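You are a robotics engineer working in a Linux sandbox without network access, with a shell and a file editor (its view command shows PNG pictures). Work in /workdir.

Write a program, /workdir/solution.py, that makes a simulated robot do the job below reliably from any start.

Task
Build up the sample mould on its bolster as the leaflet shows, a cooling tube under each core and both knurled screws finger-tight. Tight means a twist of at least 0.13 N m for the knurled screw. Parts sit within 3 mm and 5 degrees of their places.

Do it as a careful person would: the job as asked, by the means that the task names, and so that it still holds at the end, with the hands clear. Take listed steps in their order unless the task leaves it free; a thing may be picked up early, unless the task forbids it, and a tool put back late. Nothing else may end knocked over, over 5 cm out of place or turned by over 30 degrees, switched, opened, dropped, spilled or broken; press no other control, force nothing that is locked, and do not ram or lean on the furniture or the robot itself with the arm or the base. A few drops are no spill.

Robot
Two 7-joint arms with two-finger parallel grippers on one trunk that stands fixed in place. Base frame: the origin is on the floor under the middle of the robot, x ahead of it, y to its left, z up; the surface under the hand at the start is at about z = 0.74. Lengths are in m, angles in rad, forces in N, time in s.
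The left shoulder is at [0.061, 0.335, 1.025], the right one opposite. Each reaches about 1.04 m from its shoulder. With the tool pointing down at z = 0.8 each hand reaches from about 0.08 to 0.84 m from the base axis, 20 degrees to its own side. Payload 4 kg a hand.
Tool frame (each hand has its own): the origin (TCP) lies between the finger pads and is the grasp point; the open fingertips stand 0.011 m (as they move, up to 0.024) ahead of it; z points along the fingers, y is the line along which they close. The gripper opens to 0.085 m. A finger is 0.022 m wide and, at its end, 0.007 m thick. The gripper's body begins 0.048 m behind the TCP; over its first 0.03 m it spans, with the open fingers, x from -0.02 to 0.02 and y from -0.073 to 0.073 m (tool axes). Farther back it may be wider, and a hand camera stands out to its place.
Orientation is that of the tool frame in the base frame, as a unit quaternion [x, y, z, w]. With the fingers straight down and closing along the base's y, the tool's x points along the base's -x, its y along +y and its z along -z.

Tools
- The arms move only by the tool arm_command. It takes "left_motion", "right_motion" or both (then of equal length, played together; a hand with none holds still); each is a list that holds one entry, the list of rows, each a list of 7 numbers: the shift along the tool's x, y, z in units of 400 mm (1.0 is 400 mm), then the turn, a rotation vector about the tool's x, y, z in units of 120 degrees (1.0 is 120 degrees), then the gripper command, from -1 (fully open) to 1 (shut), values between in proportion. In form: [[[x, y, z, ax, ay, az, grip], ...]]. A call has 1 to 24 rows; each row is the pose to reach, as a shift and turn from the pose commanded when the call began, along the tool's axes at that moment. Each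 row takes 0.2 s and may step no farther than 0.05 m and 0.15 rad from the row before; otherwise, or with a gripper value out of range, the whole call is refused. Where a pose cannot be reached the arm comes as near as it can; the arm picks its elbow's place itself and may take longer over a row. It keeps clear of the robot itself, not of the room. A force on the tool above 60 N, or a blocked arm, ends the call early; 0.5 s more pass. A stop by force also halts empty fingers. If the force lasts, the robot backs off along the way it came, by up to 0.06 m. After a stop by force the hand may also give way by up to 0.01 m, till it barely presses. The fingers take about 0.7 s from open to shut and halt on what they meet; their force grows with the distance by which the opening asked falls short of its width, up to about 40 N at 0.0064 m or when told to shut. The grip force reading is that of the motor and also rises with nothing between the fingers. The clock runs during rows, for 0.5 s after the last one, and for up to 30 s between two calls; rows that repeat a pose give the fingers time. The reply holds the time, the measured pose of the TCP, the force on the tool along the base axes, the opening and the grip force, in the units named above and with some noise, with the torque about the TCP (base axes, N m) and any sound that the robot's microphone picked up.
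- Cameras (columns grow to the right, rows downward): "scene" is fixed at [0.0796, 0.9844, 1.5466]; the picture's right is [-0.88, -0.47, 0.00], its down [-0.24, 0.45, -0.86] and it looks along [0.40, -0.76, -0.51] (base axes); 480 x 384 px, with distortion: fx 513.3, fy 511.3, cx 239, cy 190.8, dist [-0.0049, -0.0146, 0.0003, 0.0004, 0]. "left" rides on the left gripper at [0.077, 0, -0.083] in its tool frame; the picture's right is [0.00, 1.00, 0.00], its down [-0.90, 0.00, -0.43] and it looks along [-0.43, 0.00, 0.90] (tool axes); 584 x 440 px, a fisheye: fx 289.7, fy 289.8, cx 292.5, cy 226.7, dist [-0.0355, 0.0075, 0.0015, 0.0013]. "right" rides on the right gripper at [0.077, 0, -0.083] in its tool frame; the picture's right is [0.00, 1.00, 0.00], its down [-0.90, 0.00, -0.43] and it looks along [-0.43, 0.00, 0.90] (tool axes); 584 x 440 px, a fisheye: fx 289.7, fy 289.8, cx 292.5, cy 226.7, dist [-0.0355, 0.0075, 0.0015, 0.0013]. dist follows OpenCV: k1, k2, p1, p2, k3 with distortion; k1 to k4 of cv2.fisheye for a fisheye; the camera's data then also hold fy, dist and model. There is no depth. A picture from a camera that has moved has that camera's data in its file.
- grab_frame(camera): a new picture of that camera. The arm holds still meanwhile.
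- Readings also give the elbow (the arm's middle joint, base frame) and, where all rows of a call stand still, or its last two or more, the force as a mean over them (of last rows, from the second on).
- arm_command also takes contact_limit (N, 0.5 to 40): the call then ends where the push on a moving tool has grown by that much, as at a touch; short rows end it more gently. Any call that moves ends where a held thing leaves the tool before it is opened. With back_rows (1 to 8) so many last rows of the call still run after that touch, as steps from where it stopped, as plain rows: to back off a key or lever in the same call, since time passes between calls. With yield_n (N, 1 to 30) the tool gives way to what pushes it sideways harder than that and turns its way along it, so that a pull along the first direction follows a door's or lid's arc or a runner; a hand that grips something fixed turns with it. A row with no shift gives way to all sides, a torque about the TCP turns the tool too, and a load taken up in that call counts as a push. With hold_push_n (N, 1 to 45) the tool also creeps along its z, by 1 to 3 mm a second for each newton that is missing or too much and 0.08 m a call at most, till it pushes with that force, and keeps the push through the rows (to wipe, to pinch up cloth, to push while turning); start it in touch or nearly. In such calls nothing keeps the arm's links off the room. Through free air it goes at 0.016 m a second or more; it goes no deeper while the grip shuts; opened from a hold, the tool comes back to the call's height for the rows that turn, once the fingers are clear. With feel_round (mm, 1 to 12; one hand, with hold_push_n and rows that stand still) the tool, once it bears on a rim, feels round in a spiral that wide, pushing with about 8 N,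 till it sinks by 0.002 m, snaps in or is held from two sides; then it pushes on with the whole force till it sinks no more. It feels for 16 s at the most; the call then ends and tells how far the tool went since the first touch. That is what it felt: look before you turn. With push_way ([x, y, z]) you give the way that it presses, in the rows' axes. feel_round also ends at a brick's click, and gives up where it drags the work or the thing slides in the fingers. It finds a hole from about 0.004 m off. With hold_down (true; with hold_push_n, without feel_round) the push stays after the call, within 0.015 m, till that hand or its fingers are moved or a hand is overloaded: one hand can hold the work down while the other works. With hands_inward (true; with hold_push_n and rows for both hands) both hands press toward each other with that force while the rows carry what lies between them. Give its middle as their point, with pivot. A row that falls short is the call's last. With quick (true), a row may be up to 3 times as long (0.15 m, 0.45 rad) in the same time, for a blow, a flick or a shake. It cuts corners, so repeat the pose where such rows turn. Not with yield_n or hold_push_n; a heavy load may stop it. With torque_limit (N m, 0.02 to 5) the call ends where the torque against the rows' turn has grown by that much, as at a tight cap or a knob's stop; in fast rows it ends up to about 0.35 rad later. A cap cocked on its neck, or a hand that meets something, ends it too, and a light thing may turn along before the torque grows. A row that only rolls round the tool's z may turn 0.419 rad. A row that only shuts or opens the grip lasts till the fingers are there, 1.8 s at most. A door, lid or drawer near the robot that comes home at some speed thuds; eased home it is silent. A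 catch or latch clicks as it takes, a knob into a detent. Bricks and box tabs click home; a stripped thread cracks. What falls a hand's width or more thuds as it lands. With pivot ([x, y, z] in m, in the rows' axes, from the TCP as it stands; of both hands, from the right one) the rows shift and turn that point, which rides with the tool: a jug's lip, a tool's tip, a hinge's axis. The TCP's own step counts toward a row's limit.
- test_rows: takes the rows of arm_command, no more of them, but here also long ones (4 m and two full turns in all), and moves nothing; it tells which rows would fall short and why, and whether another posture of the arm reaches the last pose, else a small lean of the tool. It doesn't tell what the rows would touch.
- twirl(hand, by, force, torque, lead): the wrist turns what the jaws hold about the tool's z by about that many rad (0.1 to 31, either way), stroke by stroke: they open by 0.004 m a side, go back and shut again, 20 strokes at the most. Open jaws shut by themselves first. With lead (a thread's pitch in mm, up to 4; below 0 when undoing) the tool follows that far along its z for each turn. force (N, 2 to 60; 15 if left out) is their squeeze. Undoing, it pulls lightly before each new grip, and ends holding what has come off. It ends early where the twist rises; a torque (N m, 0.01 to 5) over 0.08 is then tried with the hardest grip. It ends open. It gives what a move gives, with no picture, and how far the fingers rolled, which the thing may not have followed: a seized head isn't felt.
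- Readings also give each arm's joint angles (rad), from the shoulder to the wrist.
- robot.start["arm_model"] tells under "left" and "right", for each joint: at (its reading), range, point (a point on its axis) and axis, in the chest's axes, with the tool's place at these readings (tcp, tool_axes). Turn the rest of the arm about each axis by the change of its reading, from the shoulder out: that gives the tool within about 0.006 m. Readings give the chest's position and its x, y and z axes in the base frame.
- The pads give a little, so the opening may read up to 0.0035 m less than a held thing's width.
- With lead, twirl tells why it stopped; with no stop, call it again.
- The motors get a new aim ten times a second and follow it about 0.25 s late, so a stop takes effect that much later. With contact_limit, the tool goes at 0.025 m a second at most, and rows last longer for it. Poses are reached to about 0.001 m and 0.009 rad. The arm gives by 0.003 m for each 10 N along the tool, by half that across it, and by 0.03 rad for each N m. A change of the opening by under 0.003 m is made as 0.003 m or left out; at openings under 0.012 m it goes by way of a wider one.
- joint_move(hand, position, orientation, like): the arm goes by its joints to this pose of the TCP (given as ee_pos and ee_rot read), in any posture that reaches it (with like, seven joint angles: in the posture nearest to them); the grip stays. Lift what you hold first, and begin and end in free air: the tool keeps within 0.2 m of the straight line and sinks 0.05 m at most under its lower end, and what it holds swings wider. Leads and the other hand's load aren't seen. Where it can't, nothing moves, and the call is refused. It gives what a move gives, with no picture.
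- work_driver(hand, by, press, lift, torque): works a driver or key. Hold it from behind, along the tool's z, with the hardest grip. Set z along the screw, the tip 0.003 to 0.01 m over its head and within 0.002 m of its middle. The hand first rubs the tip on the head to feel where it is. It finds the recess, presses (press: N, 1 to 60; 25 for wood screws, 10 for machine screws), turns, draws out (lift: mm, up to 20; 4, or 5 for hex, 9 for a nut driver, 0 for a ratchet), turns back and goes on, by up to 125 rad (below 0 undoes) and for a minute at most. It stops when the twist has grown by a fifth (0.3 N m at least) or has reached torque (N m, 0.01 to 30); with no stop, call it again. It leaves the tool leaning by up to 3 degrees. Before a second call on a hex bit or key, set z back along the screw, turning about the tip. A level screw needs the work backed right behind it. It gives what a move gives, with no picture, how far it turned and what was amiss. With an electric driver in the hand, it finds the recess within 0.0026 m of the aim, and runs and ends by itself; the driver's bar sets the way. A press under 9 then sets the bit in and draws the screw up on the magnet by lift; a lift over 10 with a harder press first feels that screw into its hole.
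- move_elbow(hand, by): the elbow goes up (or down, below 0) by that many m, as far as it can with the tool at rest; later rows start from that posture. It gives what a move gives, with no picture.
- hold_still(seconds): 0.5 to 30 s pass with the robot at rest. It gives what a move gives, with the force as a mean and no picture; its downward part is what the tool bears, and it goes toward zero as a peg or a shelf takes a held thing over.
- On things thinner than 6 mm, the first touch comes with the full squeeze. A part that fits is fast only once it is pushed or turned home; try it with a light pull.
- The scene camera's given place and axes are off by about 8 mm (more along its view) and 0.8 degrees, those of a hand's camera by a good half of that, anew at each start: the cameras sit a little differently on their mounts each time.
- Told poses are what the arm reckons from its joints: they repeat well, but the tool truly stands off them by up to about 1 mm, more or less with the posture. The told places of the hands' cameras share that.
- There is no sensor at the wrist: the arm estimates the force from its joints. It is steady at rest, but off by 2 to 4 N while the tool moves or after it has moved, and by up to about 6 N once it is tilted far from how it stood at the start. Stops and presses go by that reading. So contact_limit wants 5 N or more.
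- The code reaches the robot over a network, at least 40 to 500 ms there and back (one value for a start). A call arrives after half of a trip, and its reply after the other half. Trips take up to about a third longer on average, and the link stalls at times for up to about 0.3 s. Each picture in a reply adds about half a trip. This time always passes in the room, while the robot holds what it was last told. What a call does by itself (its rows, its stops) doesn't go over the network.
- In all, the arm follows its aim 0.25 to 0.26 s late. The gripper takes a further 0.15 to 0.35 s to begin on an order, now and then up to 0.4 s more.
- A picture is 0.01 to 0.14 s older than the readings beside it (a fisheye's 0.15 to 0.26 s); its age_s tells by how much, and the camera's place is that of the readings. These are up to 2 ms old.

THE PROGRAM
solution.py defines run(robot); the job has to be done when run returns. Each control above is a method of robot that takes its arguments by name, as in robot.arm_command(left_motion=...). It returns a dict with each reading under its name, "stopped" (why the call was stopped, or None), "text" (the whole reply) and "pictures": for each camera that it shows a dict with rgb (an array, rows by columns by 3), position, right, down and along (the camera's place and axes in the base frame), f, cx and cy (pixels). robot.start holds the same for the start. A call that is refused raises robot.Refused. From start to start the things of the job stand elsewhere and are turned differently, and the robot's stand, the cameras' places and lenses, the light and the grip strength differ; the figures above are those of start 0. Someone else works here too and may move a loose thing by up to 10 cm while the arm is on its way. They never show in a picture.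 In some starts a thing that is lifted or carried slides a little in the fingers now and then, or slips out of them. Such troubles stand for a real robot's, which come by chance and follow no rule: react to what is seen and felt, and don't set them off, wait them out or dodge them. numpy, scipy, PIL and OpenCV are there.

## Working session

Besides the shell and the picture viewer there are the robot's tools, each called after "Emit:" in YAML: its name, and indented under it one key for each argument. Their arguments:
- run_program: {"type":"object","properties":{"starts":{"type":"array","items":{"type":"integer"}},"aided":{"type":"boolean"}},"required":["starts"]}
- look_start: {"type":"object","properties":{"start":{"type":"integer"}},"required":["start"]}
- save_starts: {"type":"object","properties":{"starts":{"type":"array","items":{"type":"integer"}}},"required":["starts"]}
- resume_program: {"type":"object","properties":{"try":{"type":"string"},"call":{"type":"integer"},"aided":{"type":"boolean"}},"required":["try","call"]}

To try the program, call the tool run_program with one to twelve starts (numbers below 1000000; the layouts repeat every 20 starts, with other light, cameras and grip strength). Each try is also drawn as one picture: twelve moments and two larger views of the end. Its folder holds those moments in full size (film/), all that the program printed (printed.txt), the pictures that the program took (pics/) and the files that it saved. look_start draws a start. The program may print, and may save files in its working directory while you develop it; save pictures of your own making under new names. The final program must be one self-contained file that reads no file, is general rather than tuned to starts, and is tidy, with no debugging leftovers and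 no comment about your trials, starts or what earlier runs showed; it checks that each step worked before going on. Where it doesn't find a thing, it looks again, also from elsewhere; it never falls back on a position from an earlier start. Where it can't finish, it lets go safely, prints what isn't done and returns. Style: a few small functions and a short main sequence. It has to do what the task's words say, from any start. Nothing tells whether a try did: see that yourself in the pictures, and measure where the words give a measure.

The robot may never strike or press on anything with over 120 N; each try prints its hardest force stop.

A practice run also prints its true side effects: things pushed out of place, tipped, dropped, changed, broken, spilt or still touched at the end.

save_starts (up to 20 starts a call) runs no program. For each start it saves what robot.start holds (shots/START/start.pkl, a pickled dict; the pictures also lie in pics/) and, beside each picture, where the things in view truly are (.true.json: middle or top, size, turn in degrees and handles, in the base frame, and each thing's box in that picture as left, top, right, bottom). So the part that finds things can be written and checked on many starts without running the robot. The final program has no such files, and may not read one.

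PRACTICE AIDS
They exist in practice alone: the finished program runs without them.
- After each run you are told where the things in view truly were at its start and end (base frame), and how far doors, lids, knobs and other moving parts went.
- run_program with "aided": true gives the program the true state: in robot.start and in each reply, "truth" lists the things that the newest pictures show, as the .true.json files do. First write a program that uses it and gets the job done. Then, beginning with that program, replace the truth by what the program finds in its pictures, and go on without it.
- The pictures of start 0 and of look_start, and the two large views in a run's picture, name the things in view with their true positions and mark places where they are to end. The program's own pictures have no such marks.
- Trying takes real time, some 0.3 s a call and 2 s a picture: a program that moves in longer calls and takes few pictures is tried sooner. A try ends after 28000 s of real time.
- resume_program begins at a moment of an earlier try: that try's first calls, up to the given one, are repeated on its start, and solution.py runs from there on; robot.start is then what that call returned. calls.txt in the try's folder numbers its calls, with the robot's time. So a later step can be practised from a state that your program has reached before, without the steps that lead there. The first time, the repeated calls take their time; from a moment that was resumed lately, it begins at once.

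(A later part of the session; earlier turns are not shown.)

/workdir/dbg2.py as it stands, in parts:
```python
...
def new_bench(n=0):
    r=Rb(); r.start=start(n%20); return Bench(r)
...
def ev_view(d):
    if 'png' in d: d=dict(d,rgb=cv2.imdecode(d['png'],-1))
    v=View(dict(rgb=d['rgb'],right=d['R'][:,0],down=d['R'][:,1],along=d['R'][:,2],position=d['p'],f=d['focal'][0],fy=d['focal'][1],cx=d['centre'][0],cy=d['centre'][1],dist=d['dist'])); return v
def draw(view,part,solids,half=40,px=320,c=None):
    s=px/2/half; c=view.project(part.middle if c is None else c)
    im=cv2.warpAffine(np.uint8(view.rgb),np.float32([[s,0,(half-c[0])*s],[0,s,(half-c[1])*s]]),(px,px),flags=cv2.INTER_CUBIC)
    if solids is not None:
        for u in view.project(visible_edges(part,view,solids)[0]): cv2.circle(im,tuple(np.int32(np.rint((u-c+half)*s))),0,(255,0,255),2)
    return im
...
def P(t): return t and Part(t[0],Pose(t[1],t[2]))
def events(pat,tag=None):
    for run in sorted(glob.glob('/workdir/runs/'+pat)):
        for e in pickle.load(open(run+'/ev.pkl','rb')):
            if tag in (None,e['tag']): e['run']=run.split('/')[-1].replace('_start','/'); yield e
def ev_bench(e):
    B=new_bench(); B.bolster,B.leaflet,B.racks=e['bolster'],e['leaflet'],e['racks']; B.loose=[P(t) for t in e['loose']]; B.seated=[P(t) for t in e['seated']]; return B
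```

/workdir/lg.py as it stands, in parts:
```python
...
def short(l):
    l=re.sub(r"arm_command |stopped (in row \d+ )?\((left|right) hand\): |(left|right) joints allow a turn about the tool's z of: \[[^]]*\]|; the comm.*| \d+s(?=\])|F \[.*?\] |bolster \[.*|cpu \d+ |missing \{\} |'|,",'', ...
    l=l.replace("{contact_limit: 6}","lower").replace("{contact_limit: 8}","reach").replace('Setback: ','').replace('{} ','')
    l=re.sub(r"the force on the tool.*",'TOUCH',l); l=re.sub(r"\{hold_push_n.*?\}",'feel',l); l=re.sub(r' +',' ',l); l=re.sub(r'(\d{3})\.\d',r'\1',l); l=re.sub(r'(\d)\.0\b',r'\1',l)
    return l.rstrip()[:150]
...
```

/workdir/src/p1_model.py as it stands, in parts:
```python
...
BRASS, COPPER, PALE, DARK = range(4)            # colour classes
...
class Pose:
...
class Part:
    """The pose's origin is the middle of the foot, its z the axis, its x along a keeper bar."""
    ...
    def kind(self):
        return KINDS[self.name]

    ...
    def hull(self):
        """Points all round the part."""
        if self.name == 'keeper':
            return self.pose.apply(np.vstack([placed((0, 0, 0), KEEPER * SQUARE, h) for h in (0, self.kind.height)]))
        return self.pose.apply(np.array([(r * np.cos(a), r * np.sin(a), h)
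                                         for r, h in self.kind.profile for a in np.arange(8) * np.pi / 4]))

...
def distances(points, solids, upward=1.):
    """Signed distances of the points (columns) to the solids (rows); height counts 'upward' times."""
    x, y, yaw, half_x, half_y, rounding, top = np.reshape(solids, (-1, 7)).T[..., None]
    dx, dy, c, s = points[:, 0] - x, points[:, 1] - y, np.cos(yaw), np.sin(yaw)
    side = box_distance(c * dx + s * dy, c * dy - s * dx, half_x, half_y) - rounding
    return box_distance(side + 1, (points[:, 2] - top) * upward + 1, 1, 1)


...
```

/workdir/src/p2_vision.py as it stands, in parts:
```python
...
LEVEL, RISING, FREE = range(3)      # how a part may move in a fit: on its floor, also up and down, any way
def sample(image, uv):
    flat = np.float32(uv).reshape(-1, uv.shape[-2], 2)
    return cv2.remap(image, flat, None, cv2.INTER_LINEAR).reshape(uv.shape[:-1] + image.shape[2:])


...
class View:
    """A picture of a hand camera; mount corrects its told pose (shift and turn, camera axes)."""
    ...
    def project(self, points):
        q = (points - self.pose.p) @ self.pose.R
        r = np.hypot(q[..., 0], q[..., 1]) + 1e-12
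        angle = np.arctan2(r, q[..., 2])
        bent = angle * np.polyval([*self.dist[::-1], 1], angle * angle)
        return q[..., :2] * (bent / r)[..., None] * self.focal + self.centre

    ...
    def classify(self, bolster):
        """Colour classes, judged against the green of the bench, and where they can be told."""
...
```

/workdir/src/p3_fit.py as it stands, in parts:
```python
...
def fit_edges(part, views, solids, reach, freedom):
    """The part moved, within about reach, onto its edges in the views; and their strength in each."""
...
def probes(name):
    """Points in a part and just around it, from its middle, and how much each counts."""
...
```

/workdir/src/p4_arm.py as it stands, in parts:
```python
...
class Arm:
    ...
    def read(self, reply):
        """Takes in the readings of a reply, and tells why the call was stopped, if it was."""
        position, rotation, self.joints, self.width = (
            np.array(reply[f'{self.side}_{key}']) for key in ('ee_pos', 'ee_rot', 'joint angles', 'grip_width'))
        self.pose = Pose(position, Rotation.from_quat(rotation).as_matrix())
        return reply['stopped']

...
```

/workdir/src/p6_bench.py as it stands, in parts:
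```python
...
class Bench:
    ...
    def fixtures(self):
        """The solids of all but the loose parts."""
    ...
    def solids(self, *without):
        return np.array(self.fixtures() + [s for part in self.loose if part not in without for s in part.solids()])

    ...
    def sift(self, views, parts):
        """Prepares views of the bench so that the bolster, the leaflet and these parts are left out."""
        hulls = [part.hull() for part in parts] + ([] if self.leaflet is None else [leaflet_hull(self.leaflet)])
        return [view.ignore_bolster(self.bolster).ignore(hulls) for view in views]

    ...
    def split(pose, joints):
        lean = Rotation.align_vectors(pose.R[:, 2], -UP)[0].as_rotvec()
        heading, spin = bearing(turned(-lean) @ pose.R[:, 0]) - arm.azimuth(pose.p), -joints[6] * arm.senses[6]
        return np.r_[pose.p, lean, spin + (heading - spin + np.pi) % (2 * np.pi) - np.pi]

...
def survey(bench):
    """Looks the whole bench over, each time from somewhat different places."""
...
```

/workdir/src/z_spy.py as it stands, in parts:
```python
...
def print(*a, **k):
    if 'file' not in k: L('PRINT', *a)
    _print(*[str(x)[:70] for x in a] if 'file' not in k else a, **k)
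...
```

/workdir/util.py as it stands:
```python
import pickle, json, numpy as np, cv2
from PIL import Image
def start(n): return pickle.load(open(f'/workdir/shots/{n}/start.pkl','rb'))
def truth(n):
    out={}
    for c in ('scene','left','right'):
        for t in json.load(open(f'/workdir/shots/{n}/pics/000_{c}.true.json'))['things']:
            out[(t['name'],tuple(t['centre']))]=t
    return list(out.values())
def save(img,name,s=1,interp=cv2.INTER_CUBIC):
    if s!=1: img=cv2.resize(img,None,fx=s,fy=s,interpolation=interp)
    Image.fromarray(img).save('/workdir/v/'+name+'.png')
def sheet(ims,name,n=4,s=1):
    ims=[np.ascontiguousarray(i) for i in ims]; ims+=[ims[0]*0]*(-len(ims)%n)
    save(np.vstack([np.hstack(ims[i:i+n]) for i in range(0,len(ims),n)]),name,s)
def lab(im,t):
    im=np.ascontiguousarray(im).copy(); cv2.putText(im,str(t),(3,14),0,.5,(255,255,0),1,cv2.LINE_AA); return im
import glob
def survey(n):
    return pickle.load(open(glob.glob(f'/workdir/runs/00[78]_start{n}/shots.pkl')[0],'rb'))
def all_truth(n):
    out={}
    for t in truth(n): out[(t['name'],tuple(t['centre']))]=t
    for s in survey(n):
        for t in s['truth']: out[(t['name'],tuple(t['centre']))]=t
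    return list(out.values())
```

Emit:
run_program:
  starts: [3,4]
  aided: true

```text
start 3: the program ran to its end; ended at 1540 s after 845 calls; force stops 0; side effects: none; picture: runs/016_start3/film.png
truly, at the start (base frame, m): brass cooling tube middle [0.722, 0.202, 0.765], turned 72.0 degrees; mould core middle [0.733, 0.004, 0.766], turned 84.0 degrees; bronze stripper ring middle [0.637, -0.384, 0.746], turned -111.0 degrees; brass cooling tube middle [0.617, 0.326, 0.765], turned 52.0 degrees; mould core middle [0.492, -0.006, 0.766], turned 118.0 degrees; bronze stripper ring middle [0.704, -0.46, 0.746], turned -14.0 degrees; brass cooling tube middle [0.784, 0.31, 0.765], turned -79.0 degrees; mould core middle [0.548, 0.379, 0.766], turned -46.0 degrees; bronze stripper ring middle [0.522, -0.128, 0.746], turned -9.0 degrees; brass cooling tube middle [0.612, 0.204, 0.765], turned -174.0 degrees; mould core middle [0.7, 0.253, 0.766], turned -107.0 degrees; bronze stripper ring middle [0.595, -0.261, 0.746], turned -62.0 degrees; keeper bar middle [0.62, 0.15, 0.746], turned 2.0 degrees; keeper bar middle [0.442, -0.158, 0.746], turned 75.0 degrees; copper sprue puller middle [0.434, -0.445, 0.764], turned -116.0 degrees; thick guide pillar middle [0.476, -0.588, 0.784], turned 74.0 degrees
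truly, at the end (base frame, m): brass cooling tube middle [0.774, -0.22, 0.746], turned 173.0 degrees; mould core middle [0.735, -0.088, 0.766], turned 85.0 degrees; bronze stripper ring middle [0.637, -0.384, 0.746], turned -111.0 degrees; brass cooling tube middle [0.584, -0.024, 0.793], turned 154.0 degrees; mould core middle [0.492, -0.006, 0.766], turned 118.0 degrees; bronze stripper ring middle [0.704, -0.46, 0.746], turned -14.0 degrees; brass cooling tube middle [0.656, -0.024, 0.793], turned -123.0 degrees; mould core middle [0.548, 0.379, 0.766], turned -46.0 degrees; bronze stripper ring middle [0.522, -0.128, 0.746], turned -9.0 degrees; brass cooling tube middle [0.656, -0.116, 0.793], turned 148.0 degrees; mould core middle [0.7, 0.253, 0.766], turned -107.0 degrees; bronze stripper ring middle [0.595, -0.261, 0.746], turned -62.0 degrees; keeper bar middle [0.62, 0.15, 0.746], turned 2.0 degrees; keeper bar middle [0.442, -0.158, 0.746], turned 75.0 degrees; copper sprue puller middle [0.434, -0.445, 0.764], turned -116.0 degrees; thick guide pillar middle [0.476, -0.588, 0.784], turned 74.0 degrees
Setback: the cooling tube is not in the fingers
Setback: the cooling tube is not in the fingers
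Setback: forced drop
Setback: forced drop
Setback: the cooling tube is not in the fingers
Setback: no cooling tube is found where it can be gripped
Setback: no cooling tube is found where it can be gripped
^^^^^^^^^^^^^^^^^^^^^^^^^^^^^
SystemError: too many surveys

calls 843 t 1540.4 cpu 275

start 4: the program ran to its end; ended at 1386 s after 707 calls; force stops 0; side effects: none; picture: runs/016_start4/film.png
truly, at the start (base frame, m): brass cooling tube middle [0.441, 0.104, 0.765], turned -4.0 degrees; mould core middle [0.741, 0.248, 0.766], turned -155.0 degrees; bronze stripper ring middle [0.46, -0.365, 0.746], turned 89.0 degrees; brass cooling tube middle [0.525, 0.27, 0.765], turned 45.0 degrees; mould core middle [0.646, -0.098, 0.766], turned 121.0 degrees; bronze stripper ring middle [0.548, -0.388, 0.746], turned 174.0 degrees; brass cooling tube middle [0.663, 0.14, 0.765], turned -66.0 degrees; mould core middle [0.335, 0.269, 0.766], turned -107.0 degrees; bronze stripper ring middle [0.552, -0.529, 0.746], turned -132.0 degrees; brass cooling tube middle [0.379, 0.05, 0.765], turned -1.0 degrees; mould core middle [0.448, 0.275, 0.766], turned 7.0 degrees; bronze stripper ring middle [0.495, -0.297, 0.746], turned 78.0 degrees; keeper bar middle [0.384, -0.077, 0.746], turned 68.0 degrees; keeper bar middle [0.622, -0.311, 0.746], turned -96.0 degrees; copper sprue puller middle [0.38, -0.207, 0.764], turned 19.0 degrees; thick guide pillar middle [0.394, -0.527, 0.784], turned -174.0 degrees
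truly, at the end (base frame, m): brass cooling tube middle [0.556, -0.116, 0.793], turned -21.0 degrees; mould core middle [0.619, 0.168, 0.755], turned -137.0 degrees; bronze stripper ring middle [0.46, -0.365, 0.746], turned 89.0 degrees; mould core middle [0.656, -0.09, 0.755], turned 43.0 degrees; bronze stripper ring middle [0.548, -0.388, 0.746], turned 174.0 degrees; brass cooling tube middle [0.484, -0.116, 0.793], turned -78.0 degrees; bronze stripper ring middle [0.552, -0.529, 0.746], turned -132.0 degrees; brass cooling tube middle [0.484, -0.024, 0.793], turned -1.0 degrees; mould core middle [0.556, -0.024, 0.806], turned -10.0 degrees; bronze stripper ring middle [0.495, -0.297, 0.746], turned 78.0 degrees; keeper bar middle [0.384, -0.077, 0.746], turned 68.0 degrees; keeper bar middle [0.622, -0.311, 0.746], turned -96.0 degrees; copper sprue puller middle [0.52, -0.07, 0.792], turned 34.0 degrees; thick guide pillar middle [0.394, -0.527, 0.784], turned -174.0 degrees; thin guide pillar middle [0.631, -0.443, 0.784], turned -88.0 degrees; knurled screw middle [0.311, -0.382, 0.749], turned 92.0 degrees
Setback: forced drop
Setback: forced drop
Setback: forced drop
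^^^^^^^^^^^^^^^^^^^^^^^^^^^^^
SystemError: too many surveys

calls 704 t 1385.4 cpu 212
```

```bash
cd /workdir && cat > lg2.py <<'E'
import sys,glob,lg
pat=sys.argv[1]; a=int(sys.argv[2]) if len(sys.argv)>2 else 0; b=int(sys.argv[3]) if len(sys.argv)>3 else 10**9
for d in sorted(glob.glob('runs/'+pat)):
    print('==',d[5:]); L=[l for l in open(d+'/log.txt') if l.startswith('[')]; trouble=False; last=None
    for l in L:
        n=int(l[1:].split()[0])
        if 'PICK' in l and not trouble: last=l
        if any(w in l for w in ('PRINT','FORCED','REFUSED')):
            if last and a<=n<=b: print(lg.short(last)[:90])
            last=None; trouble=True
        skip=any(w in l for w in ('went since','Setback: forced','contact_limit','calibrate','rolled','thud','carried')) 
        if trouble and not skip and a<=n<=b: print(lg.short(l)[:140])
        if 'sits True' in l: trouble=False
E
python lg2.py '016*'
```

```text
== 016_start3
[122] PICK tube left cost 0.07 at [612 325 795] tilt 12 head 0 -> [653 -19.5 823] 12 -45 w
[130] PRINT the cooling tube is not in the fingers
[155] stray deck tube True guess (30 0.58 [663 -30 795]) at [663 -30 794] lean 71 [0.58 0.72] err [0.7 1 -0.1] tilt 68 cpu 7
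[164] inspect tube shift [0.1 -0.1 -0] lean 73 [0.53 0.7] err [0.8 1 -0.1] tilt 68
[164] PICK tube right cost 0.65 at [667 -33.9 819] tilt 2 head 143 -> [609 -487 768] 17 -40 w 10
[183] inspect tube shift [-0.1 0.3 0] lean 0 [0.78 0.78] err [0.4 -0.2 0] tilt 0
[183] PICK tube left cost 0.07 at [779 309 795] tilt 12 head 0 -> [653 -19.5 823] 12 -45 w 10
[188] l [779 309 902] w 0 | the held thing left the tool
[188] width 0
[188] PRINT the cooling tube is not in the fingers
[201] stray deck tube False guess [] cpu 2
[256] gone thin [749 -332 784]
[256] gone core [734 5 766]
[269] stray bench thin True guess (30 0.46 [732 -88 779]) at [733 -90 776] lean 170 [0.44 0.43] cpu 23
[281] stray bench core False guess (8 0.07 [741 -81 756]) at [746 -84 763] lean 29 [0.36 0.39] err [10.6 4.4 -2.6] tilt 0 cpu 17
[294] stray bench tube True guess (30 0.66 [782 310 765]) at [784 310 765] lean 0 [0.77 0.77] err [0.9 0 0] tilt 0 cpu 20
[350] survey missing [] lying [(tube [624 -496 746]) (screw [558 -564 750]) (screw [668 -245 750])]
[356] inspect tube shift [-0 -0.2 0] lean 0 [0.78 0.79] err [0.8 0.4 0] tilt 0
[356] PICK tube left cost 0.07 at [778 310 795] tilt 12 head 0 -> [653 -19.5 823] 12 -45 w 10
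[377] sits True tube [-0.2 -0.2 0.6] [0.79 0.79] err [1 0.9 0] tilt 0
[384] PICK tube left cost 0.14 at [713 202 795] tilt 24 head 0 -> [649 -108 823] 24 -45 w 
[389] FORCED DROP [660 -57 902]
[390] l [659 -57 902] w 0 | forced drop
[415] stray deck tube True guess (30 0.61 [646 -35 795]) at [645 -35 797] lean 81 [0.61 0.69] err [1.4 0.8 -0.5] tilt 80 cpu 6
[424] inspect tube shift [-0.1 0 0.1] lean 80 [0.62 0.71] err [1.3 0.8 -0.4] tilt 80
[424] PICK tube right cost 0.11 at [618 -40.5 818] tilt 54 head 11 -> [681 -300 795] 26 90 w 10
[443] inspect tube shift [1.8 1 0] lean 0 [0.78 0.78] err [1.8 0.9 0] tilt 0
[443] PICK tube right cost 0.01 at [682 -316 793] tilt 0 head -0 -> [657 -115 821] 0 15 w 10
[448] FORCED DROP [670 -207 899]
[449] r [669 -207 899] w 0 | forced drop
[473] stray deck tube True guess (30 0.49 [761 -212 755]) at [770 -220 746] lean 92 [0.55 0.55] err [3.3 16 0.1] tilt 93 cpu 10
[528] gone thin [749 -331 784]
[528] gone screw [668 -245 750]
[541] stray bench thin False guess (30 0.26 [654 -324 761]) at [651 -326 744] lean 0 [0.4 0.46] cpu 20
[553] stray bench screw True guess (30 0.52 [661 -329 754]) at [661 -328 750] lean 90 [0.58 0.58] cpu 18
[608] survey missing [] lying [(tube [769 -235 746]) (tube [624 -495 746]) (screw [560 -563 750]) (screw [661 -328 750])]
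[614] inspect tube shift [-0.2 -0.1 0] lean 0 [0.78 0.78] err [1 -0.3 0] tilt 0
[614] PICK tube left cost 0.19 at [608 205 795] tilt 12 head -15 -> [653 -111 823] 12 -45 w 10
[635] sits True tube [0.3 -0.2 -1.3] [0.79 0.79] err [1 0.9 0] tilt 0
[691] PICK tube right cost 1.44 at [749 -236 766] tilt 30 head 7 -> [607 -511 766] 30 52 w
[696] PRINT the cooling tube is not in the fingers
[720] stray deck tube True guess (30 0.33 [764 -186 766]) at [780 -204 738] lean 154 [0.58 0.7] err [6.3 16.1 -8.1] tilt 93 cpu 8
[720] PRINT no cooling tube is found where it can be gripped
[775] gone thin [749 -332 784]
[788] stray bench thin True guess (1 0.17 [745 -330 804]) at [748 -332 784] lean 0 [0.53 0.53] cpu 13
[788] PRINT no cooling tube is found where it can be gripped
[843] gone thin [748 -332 784]
[843] stray bench thin False guess [] cpu 15
[843] Traceback (most recent call last):
== 016_start4
[257] PICK core right cost 0.08 at [646 -96.5 787] tilt 0 head 15 -> [556 -22.6 827] 0 30 
[262] FORCED DROP [556 -22 893]
[263] r [556 -22.3 892] w 0 | forced drop
[287] stray deck core False guess (30 0.36 [647 -81 763]) at [632 -94 771] lean 0 [0.3 0.3] err [-24 -4.1 16.5] tilt 95 cpu 10
[342] gone thin [633 -441 784]
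[355] stray bench thin True guess (30 0.39 [653 -88 759]) at [650 -81 759] lean 51 [0.4 0.4] cpu 27
[367] stray bench core False guess (30 0.11 [670 -107 766]) at [668 -96 778] lean 0 [0.35 0.36] err [11.8 -6.1 23] tilt 95 cpu 23
[422] survey missing [] lying [(screw [345 -448 750]) (screw [309 -378 750]) (core [656 -88 756])]
[428] inspect core shift [-0.2 -0.5 0] lean 0 [0.62 0.62] err [0.9 0.8 -0.5] tilt 0
[428] PICK core left cost 0.08 at [448 275 787] tilt 0 head -15 -> [556 -22.6 827] 0 -30 w 25.5
[449] sits True core [0.9 -0.3 -1.8] [0.4 0.42] err [0.6 1.4 -0.5] tilt 0
[456] PICK core left cost 0.13 at [736 248 788] tilt 12 head 0 -> [554 -110 828] 12 -60 w 
[461] FORCED DROP [650 76 899]
[462] l [650 75.7 898] w 0 | forced drop
[488] stray deck core False guess (5 0.12 [593 101 867]) at [601 83 865] lean 0 [0.18 0.21] cpu 3
[544] gone thin [633 -441 784]
[556] stray bench thin False guess (30 0.41 [616 171 762]) at [614 176 761] lean 50 [0.36 0.37] cpu 22
[568] stray bench core True guess (30 0.5 [619 170 759]) at [620 169 755] lean 95 [0.51 0.51] err [0.6 0.6 -0.2] tilt 95 cpu 17
[624] survey missing [] lying [(screw [345 -448 750]) (screw [313 -377 750]) (core [657 -89 756]) (core [619 170 756])]
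[631] inspect core shift [-0.6 -0.5 0] lean 0 [0.63 0.63] err [0.5 0.9 -0.5] tilt 0
[631] PICK core right cost 0.14 at [335 269 787] tilt 0 head 60 -> [556 -114 827] 0 30 w 25.5
[636] FORCED DROP [476 23 896]
[637] r [476 23.3 896] w 0 | forced drop
[649] stray deck core False guess [] cpu 2
[704] gone thin [633 -441 784]
[704] stray bench thin False guess [] cpu 15
[704] stray bench core False guess [] cpu 15
[704] Traceback (most recent call last):
```

```bash
cd /workdir && export OMP_NUM_THREADS=1 OPENBLAS_NUM_THREADS=1 && cat > u11.py <<'E'
exec(open('dbg2.py').read())
# usage: pattern n1 n2 ... : close views of stray / inspect / sits events
ims=[]
for spec in sys.argv[1:]:
    pat,ns=spec.split(':'); ns=list(map(int,ns.split(',')))
    for e in events(pat):
        if e['tag'] in('stray','inspect','sits') and min(abs(e['n']-n) for n in ns)<=(14 if e['tag']=='stray' else 0) and (e['tag']!='stray' or any(0<=n-e['n']<=14 for n in ns)):
            V=[ev_view(d) for d in (e.get('close') or e['views'])][:4]; p=P(e.get('found') or e.get('part')); B=ev_bench(e)
            if p is None: continue
            S=np.array(B.fixtures())
            row=[lab(draw(v,p,S,75 if p.name!='keeper' else 170,300),f"{e['run']} {e['n']} {e['tag']} {p.name}") for v in V]
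            ims+=row+[row[0]*0]*(4-len(row))
sheet(ims,'look',4)
E
python u11.py 016_start3:473,720 016_start4:287,367; python - <<'E'
from PIL import Image; import glob
f=sorted(glob.glob('/workdir/runs/016_start4/film/*'));print(f[-4:])
E
```

```text
['/workdir/runs/016_start4/film/08_819s.png', '/workdir/runs/016_start4/film/09_966s.png', '/workdir/runs/016_start4/film/10_1193s.png', '/workdir/runs/016_start4/film/11_1386s.png']
```

View /workdir/v/look.png

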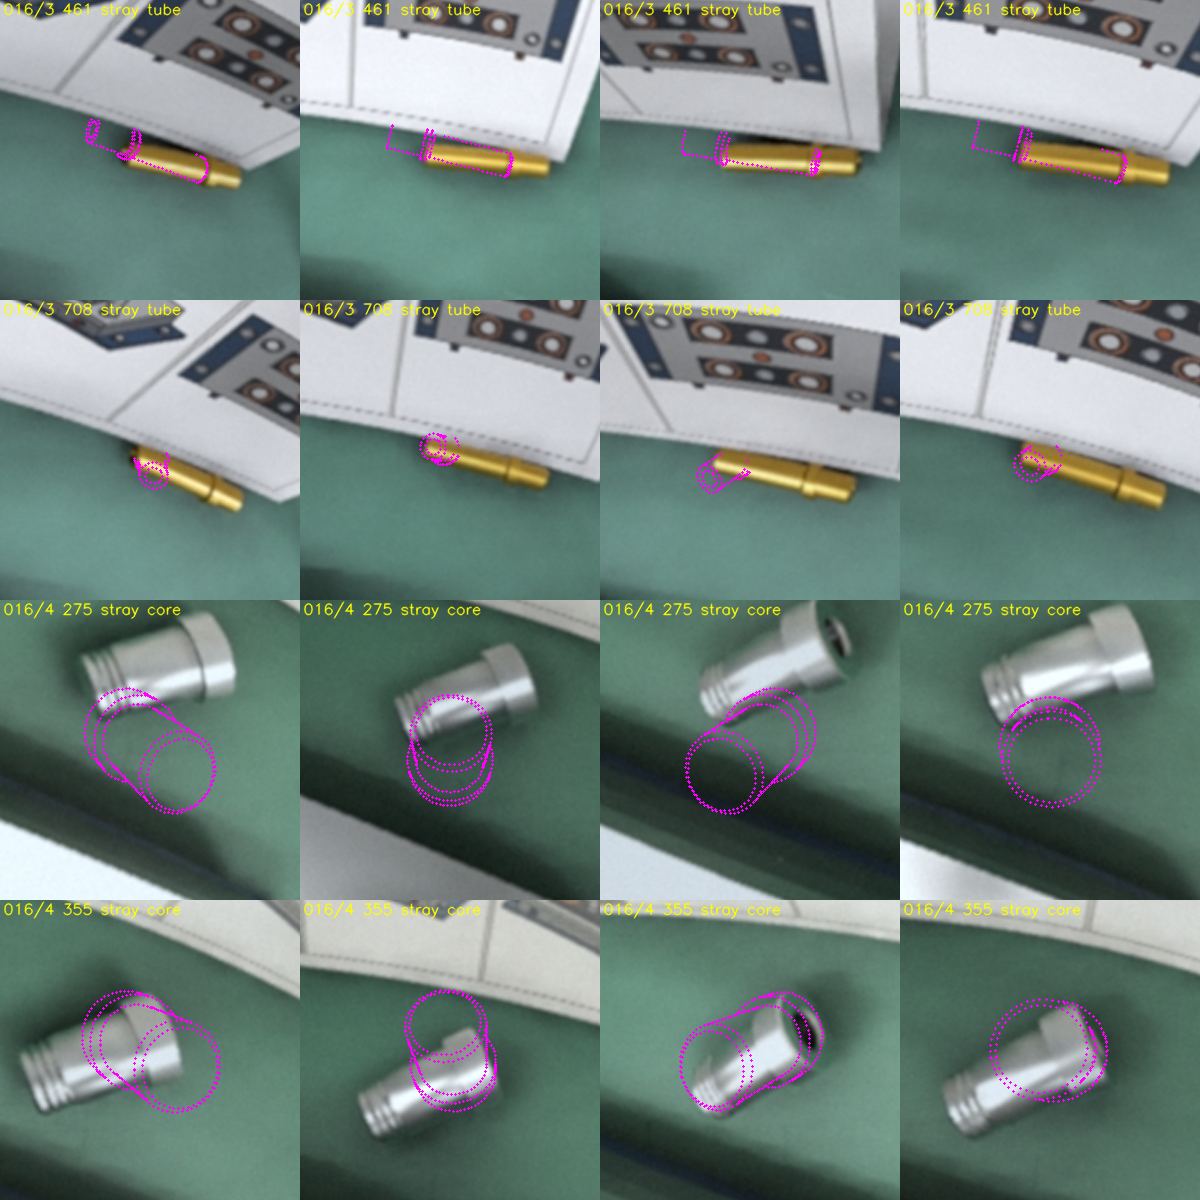

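```bash
cd /workdir && export OMP_NUM_THREADS=1 OPENBLAS_NUM_THREADS=1 && grep -E '^\[(6[3-9][0-9]) ' runs/016_start3/log.txt | cut -c1-220; python - <<'E'
exec(open('/workdir/dbg2.py').read())
f=sorted(glob.glob('/workdir/runs/016_start4/film/*')); im=np.array(Image.open(f[-1]).convert('RGB')); print(im.shape)
e=list(events('016_start4','stray'))[-1]; V=[ev_view(d) for d in e['views']]
print([(t['name'],t['centre']) for t in e['truth']])
V=sorted(V,key=lambda v:np.linalg.norm(v.pose.p[:2]-[.42,.02]))[:3]
sheet([cv2.resize(im,(584,440))]+[np.uint8(v.rgb) for v in V],'look',2)
E
```

```text
[635 1196s] sits True tube [0.3, -0.2, -1.3] [0.79, 0.79] err [1.0, 0.9, 0.0] tilt 0
[644 1205s] inspect tube shift [0.6, -0.9, -0.4] lean 92 [0.71, 0.72] err [1.5, 0.6, 0.1] tilt 93
[644 1205s] PICK tube right cost 0.20 at [600.5, -476.9, 764.7] tilt 54 head -39.0 -> [563.8, -447.0, 795.1] 38 -150.0 w 10.0
[647 1219s]     arm_command r {'contact_limit': 8} [600.6, -477.3, 764.5] F [-0.4, -2.9, 3.3] w 0.0196 | 
[653 1237s]     arm_command r {'contact_limit': 6} [563.5, -446.8, 794.5] F [0.7, -1.5, 0.3] w 0.0096 | stopped in row 12 (right hand): the force on the tool changed by as much as was asked; the
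[662 1250s] inspect tube shift [4.1, 3.3, 0.0] lean 0 [0.77, 0.77] err [2.1, 1.2, 0.0] tilt 0
[662 1250s] PICK tube right cost 0.03 at [585.1, -433.8, 793.5] tilt 0 head -15.0 -> [585.0, -23.0, 821.5] 0 30.0 w 10.0
[665 1258s]     arm_command r {'contact_limit': 8} [585.0, -434.6, 793.0] F [-0.7, -0.3, -0.1] w 0.0204 | 
[670 1270s]     arm_command r {'contact_limit': 6} [585.5, -22.7, 822.1] F [1.0, 0.3, 1.4] w 0.0096 | stopped in row 12 (right hand): the force on the tool changed by as much as was asked; the
[682 1286s] sits True tube [-0.1, 0.7, -3.8] [0.76, 0.76] err [1.0, 1.0, 0.0] tilt 0
[691 1295s] inspect tube shift [-0.3, -0.8, -0.4] lean 92 [0.75, 0.74] err [2.1, 0.6, 0.1] tilt 93
[691 1295s] PICK tube right cost 1.44 at [749.5, -236.2, 766.8] tilt 30 head 7.0 -> [607.9, -511.6, 766.8] 30 52.0 w 50.0
[695 1308s]     arm_command r {'contact_limit': 8} [749.5, -236.8, 767.0] F [-1.0, -0.6, -2.2] w 0.0604 | 
[696 1310s]     width 0.0
[696 1310s] PRINT Setback: the cooling tube is not in the fingers
(400, 640, 3)
[('brass cooling tube', [0.556, -0.116, 0.793]), ('mould core', [0.619, 0.168, 0.755]), ('bronze stripper ring', [0.46, -0.365, 0.746]), ('brass cooling tube', [0.556, -0.024, 0.793]), ('mould core', [0.656, -0.09, 0.755]), ('bronze stripper ring', [0.548, -0.388, 0.746]), ('brass cooling tube', [0.484, -0.116, 0.793]), ('mould core', [0.188, -0.001, 0.06]), ('bronze stripper ring', [0.552, -0.529, 0.746]), ('brass cooling tube', [0.484, -0.024, 0.793]), ('mould core', [0.556, -0.024, 0.806]), ('bronze stripper ring', [0.495, -0.297, 0.746]), ('keeper bar', [0.384, -0.077, 0.746]), ('keeper bar', [0.622, -0.311, 0.746]), ('copper sprue puller', [0.52, -0.07, 0.792]), ('thick guide pillar', [0.394, -0.527, 0.784])]
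```

View /workdir/v/look.png

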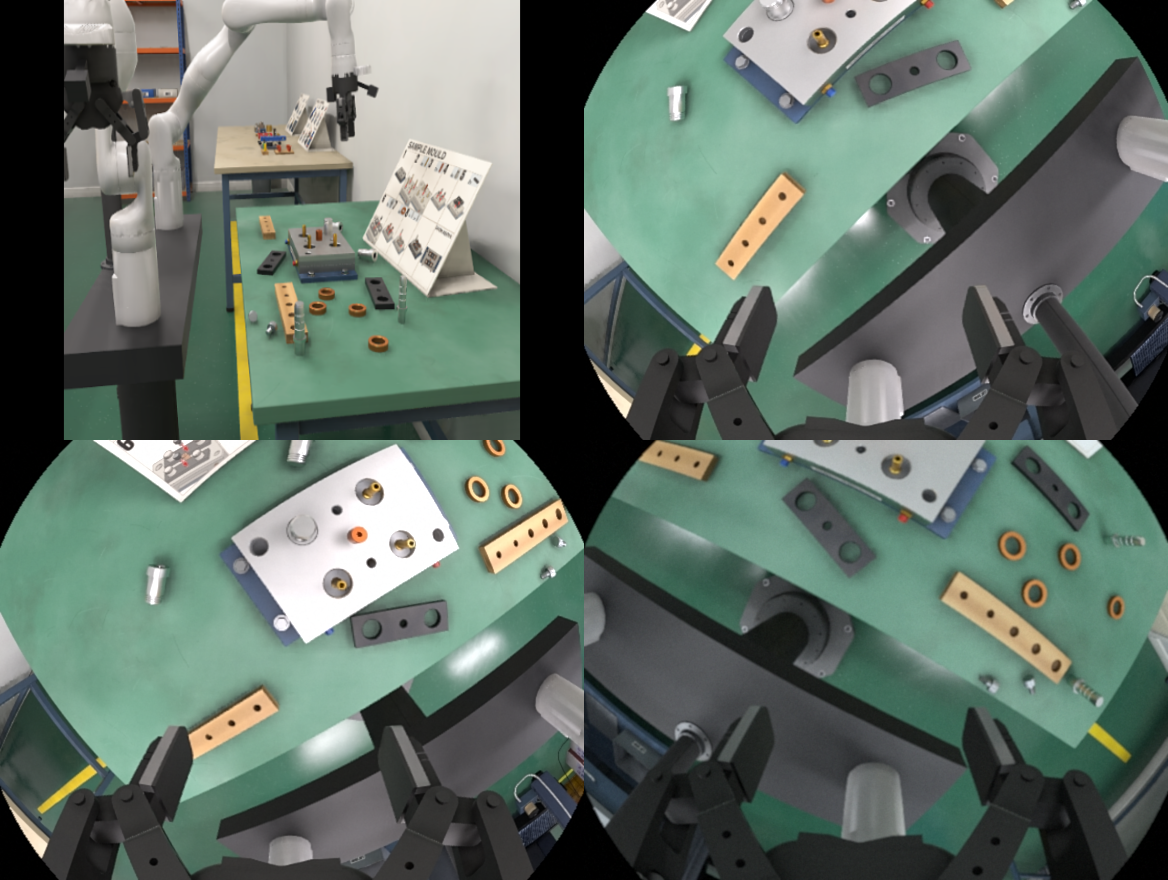

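```bash
cd /workdir && export OMP_NUM_THREADS=1 OPENBLAS_NUM_THREADS=1 && cat > u12.py <<'E'
exec(open('dbg2.py').read())
from collections import defaultdict
cal=pickle.load(open('cal.pkl','rb')); R=defaultdict(list); rng=np.random.default_rng(0)
def share(views,part):
    points = part.middle + probes(part.name)[0][:150] @ part.pose.R.T
    nearest = sorted(views, key=lambda view: np.linalg.norm(view.pose.p - part.middle))[:6]
    shares = np.array([sample(view.telling, view.project(points[None]))[0] for view in nearest])
    colours = np.array([sample(view.classes, view.project(points[None]))[0] for view in nearest])
    shades = colours[..., :PALE] if part.kind.colour < PALE else colours[..., PALE:]
    showing = [view for view in nearest if sample(view.clear, view.project(part.hull()[None])).min() > .99]
    p,edges=fit_edges(part, showing[:3] or nearest[:1], B.solids(part), .004, LEVEL)
    return (shades.sum(-1) * shares).sum()/shares.sum(), edges.mean()
for n in range(0,20,2):
    B=new_bench(n); B.bolster,B.leaflet,B.racks,L=pickle.load(open(f'/tmp/stock{n}.pkl','rb')); B.loose=[P(t) for t in L]
    V=B.sift([View(s['pic'],cal[n,s['hand']][:6]).classify(B.bolster) for s in util.survey(n) if s['tag']=='survey'],[])
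    for p in B.loose:
        while True:
            d=np.r_[rng.normal(size=2)*.04,0]; q=Part(p.name,Pose(p.pose.p+d,p.pose.R))
            if np.linalg.norm(d)>.02 and distances(q.hull(),B.solids(p)[1:]).min()>0: break
        R[p.name].append([*share(V,p),*share(V,q)])
np.set_printoptions(precision=2,suppress=True)
for k,v in R.items(): v=np.array(v); print(k,'there: colour',np.percentile(v[:,0],[0,20,50]),'edge',np.percentile(v[:,1],[0,20,50]),' away: colour',np.percentile(v[:,2],[50,80,100]),'edge',np.percentile(v[:,3],[50,80,100]))
E
python u12.py
```

```text
tube there: colour [0.95 1.01 1.05] edge [0.74 0.79 0.8 ]  away: colour [0.   0.03 0.07] edge [0.23 0.35 0.41]
ring there: colour [0.65 1.01 1.08] edge [0.77 0.81 0.82]  away: colour [0.   0.22 0.33] edge [0.2  0.29 0.64]
thick there: colour [0.29 0.4  0.43] edge [0.54 0.54 0.57]  away: colour [0.   0.04 0.21] edge [0.25 0.36 0.39]
keeper there: colour [0.94 0.95 0.97] edge [0.59 0.62 0.65]  away: colour [0.27 0.51 0.69] edge [0.23 0.32 0.42]
puller there: colour [1.07 1.11 1.17] edge [0.78 0.79 0.79]  away: colour [0.   0.01 0.06] edge [0.18 0.23 0.29]
core there: colour [0.6  0.65 0.72] edge [0.59 0.63 0.66]  away: colour [0.01 0.13 0.37] edge [0.19 0.25 0.37]
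thin there: colour [0.33 0.35 0.38] edge [0.56 0.57 0.59]  away: colour [0.01 0.03 0.1 ] edge [0.19 0.35 0.4 ]
screw there: colour [0.65 0.68 0.77] edge [0.47 0.53 0.56]  away: colour [0.   0.13 0.49] edge [0.17 0.24 0.43]
```

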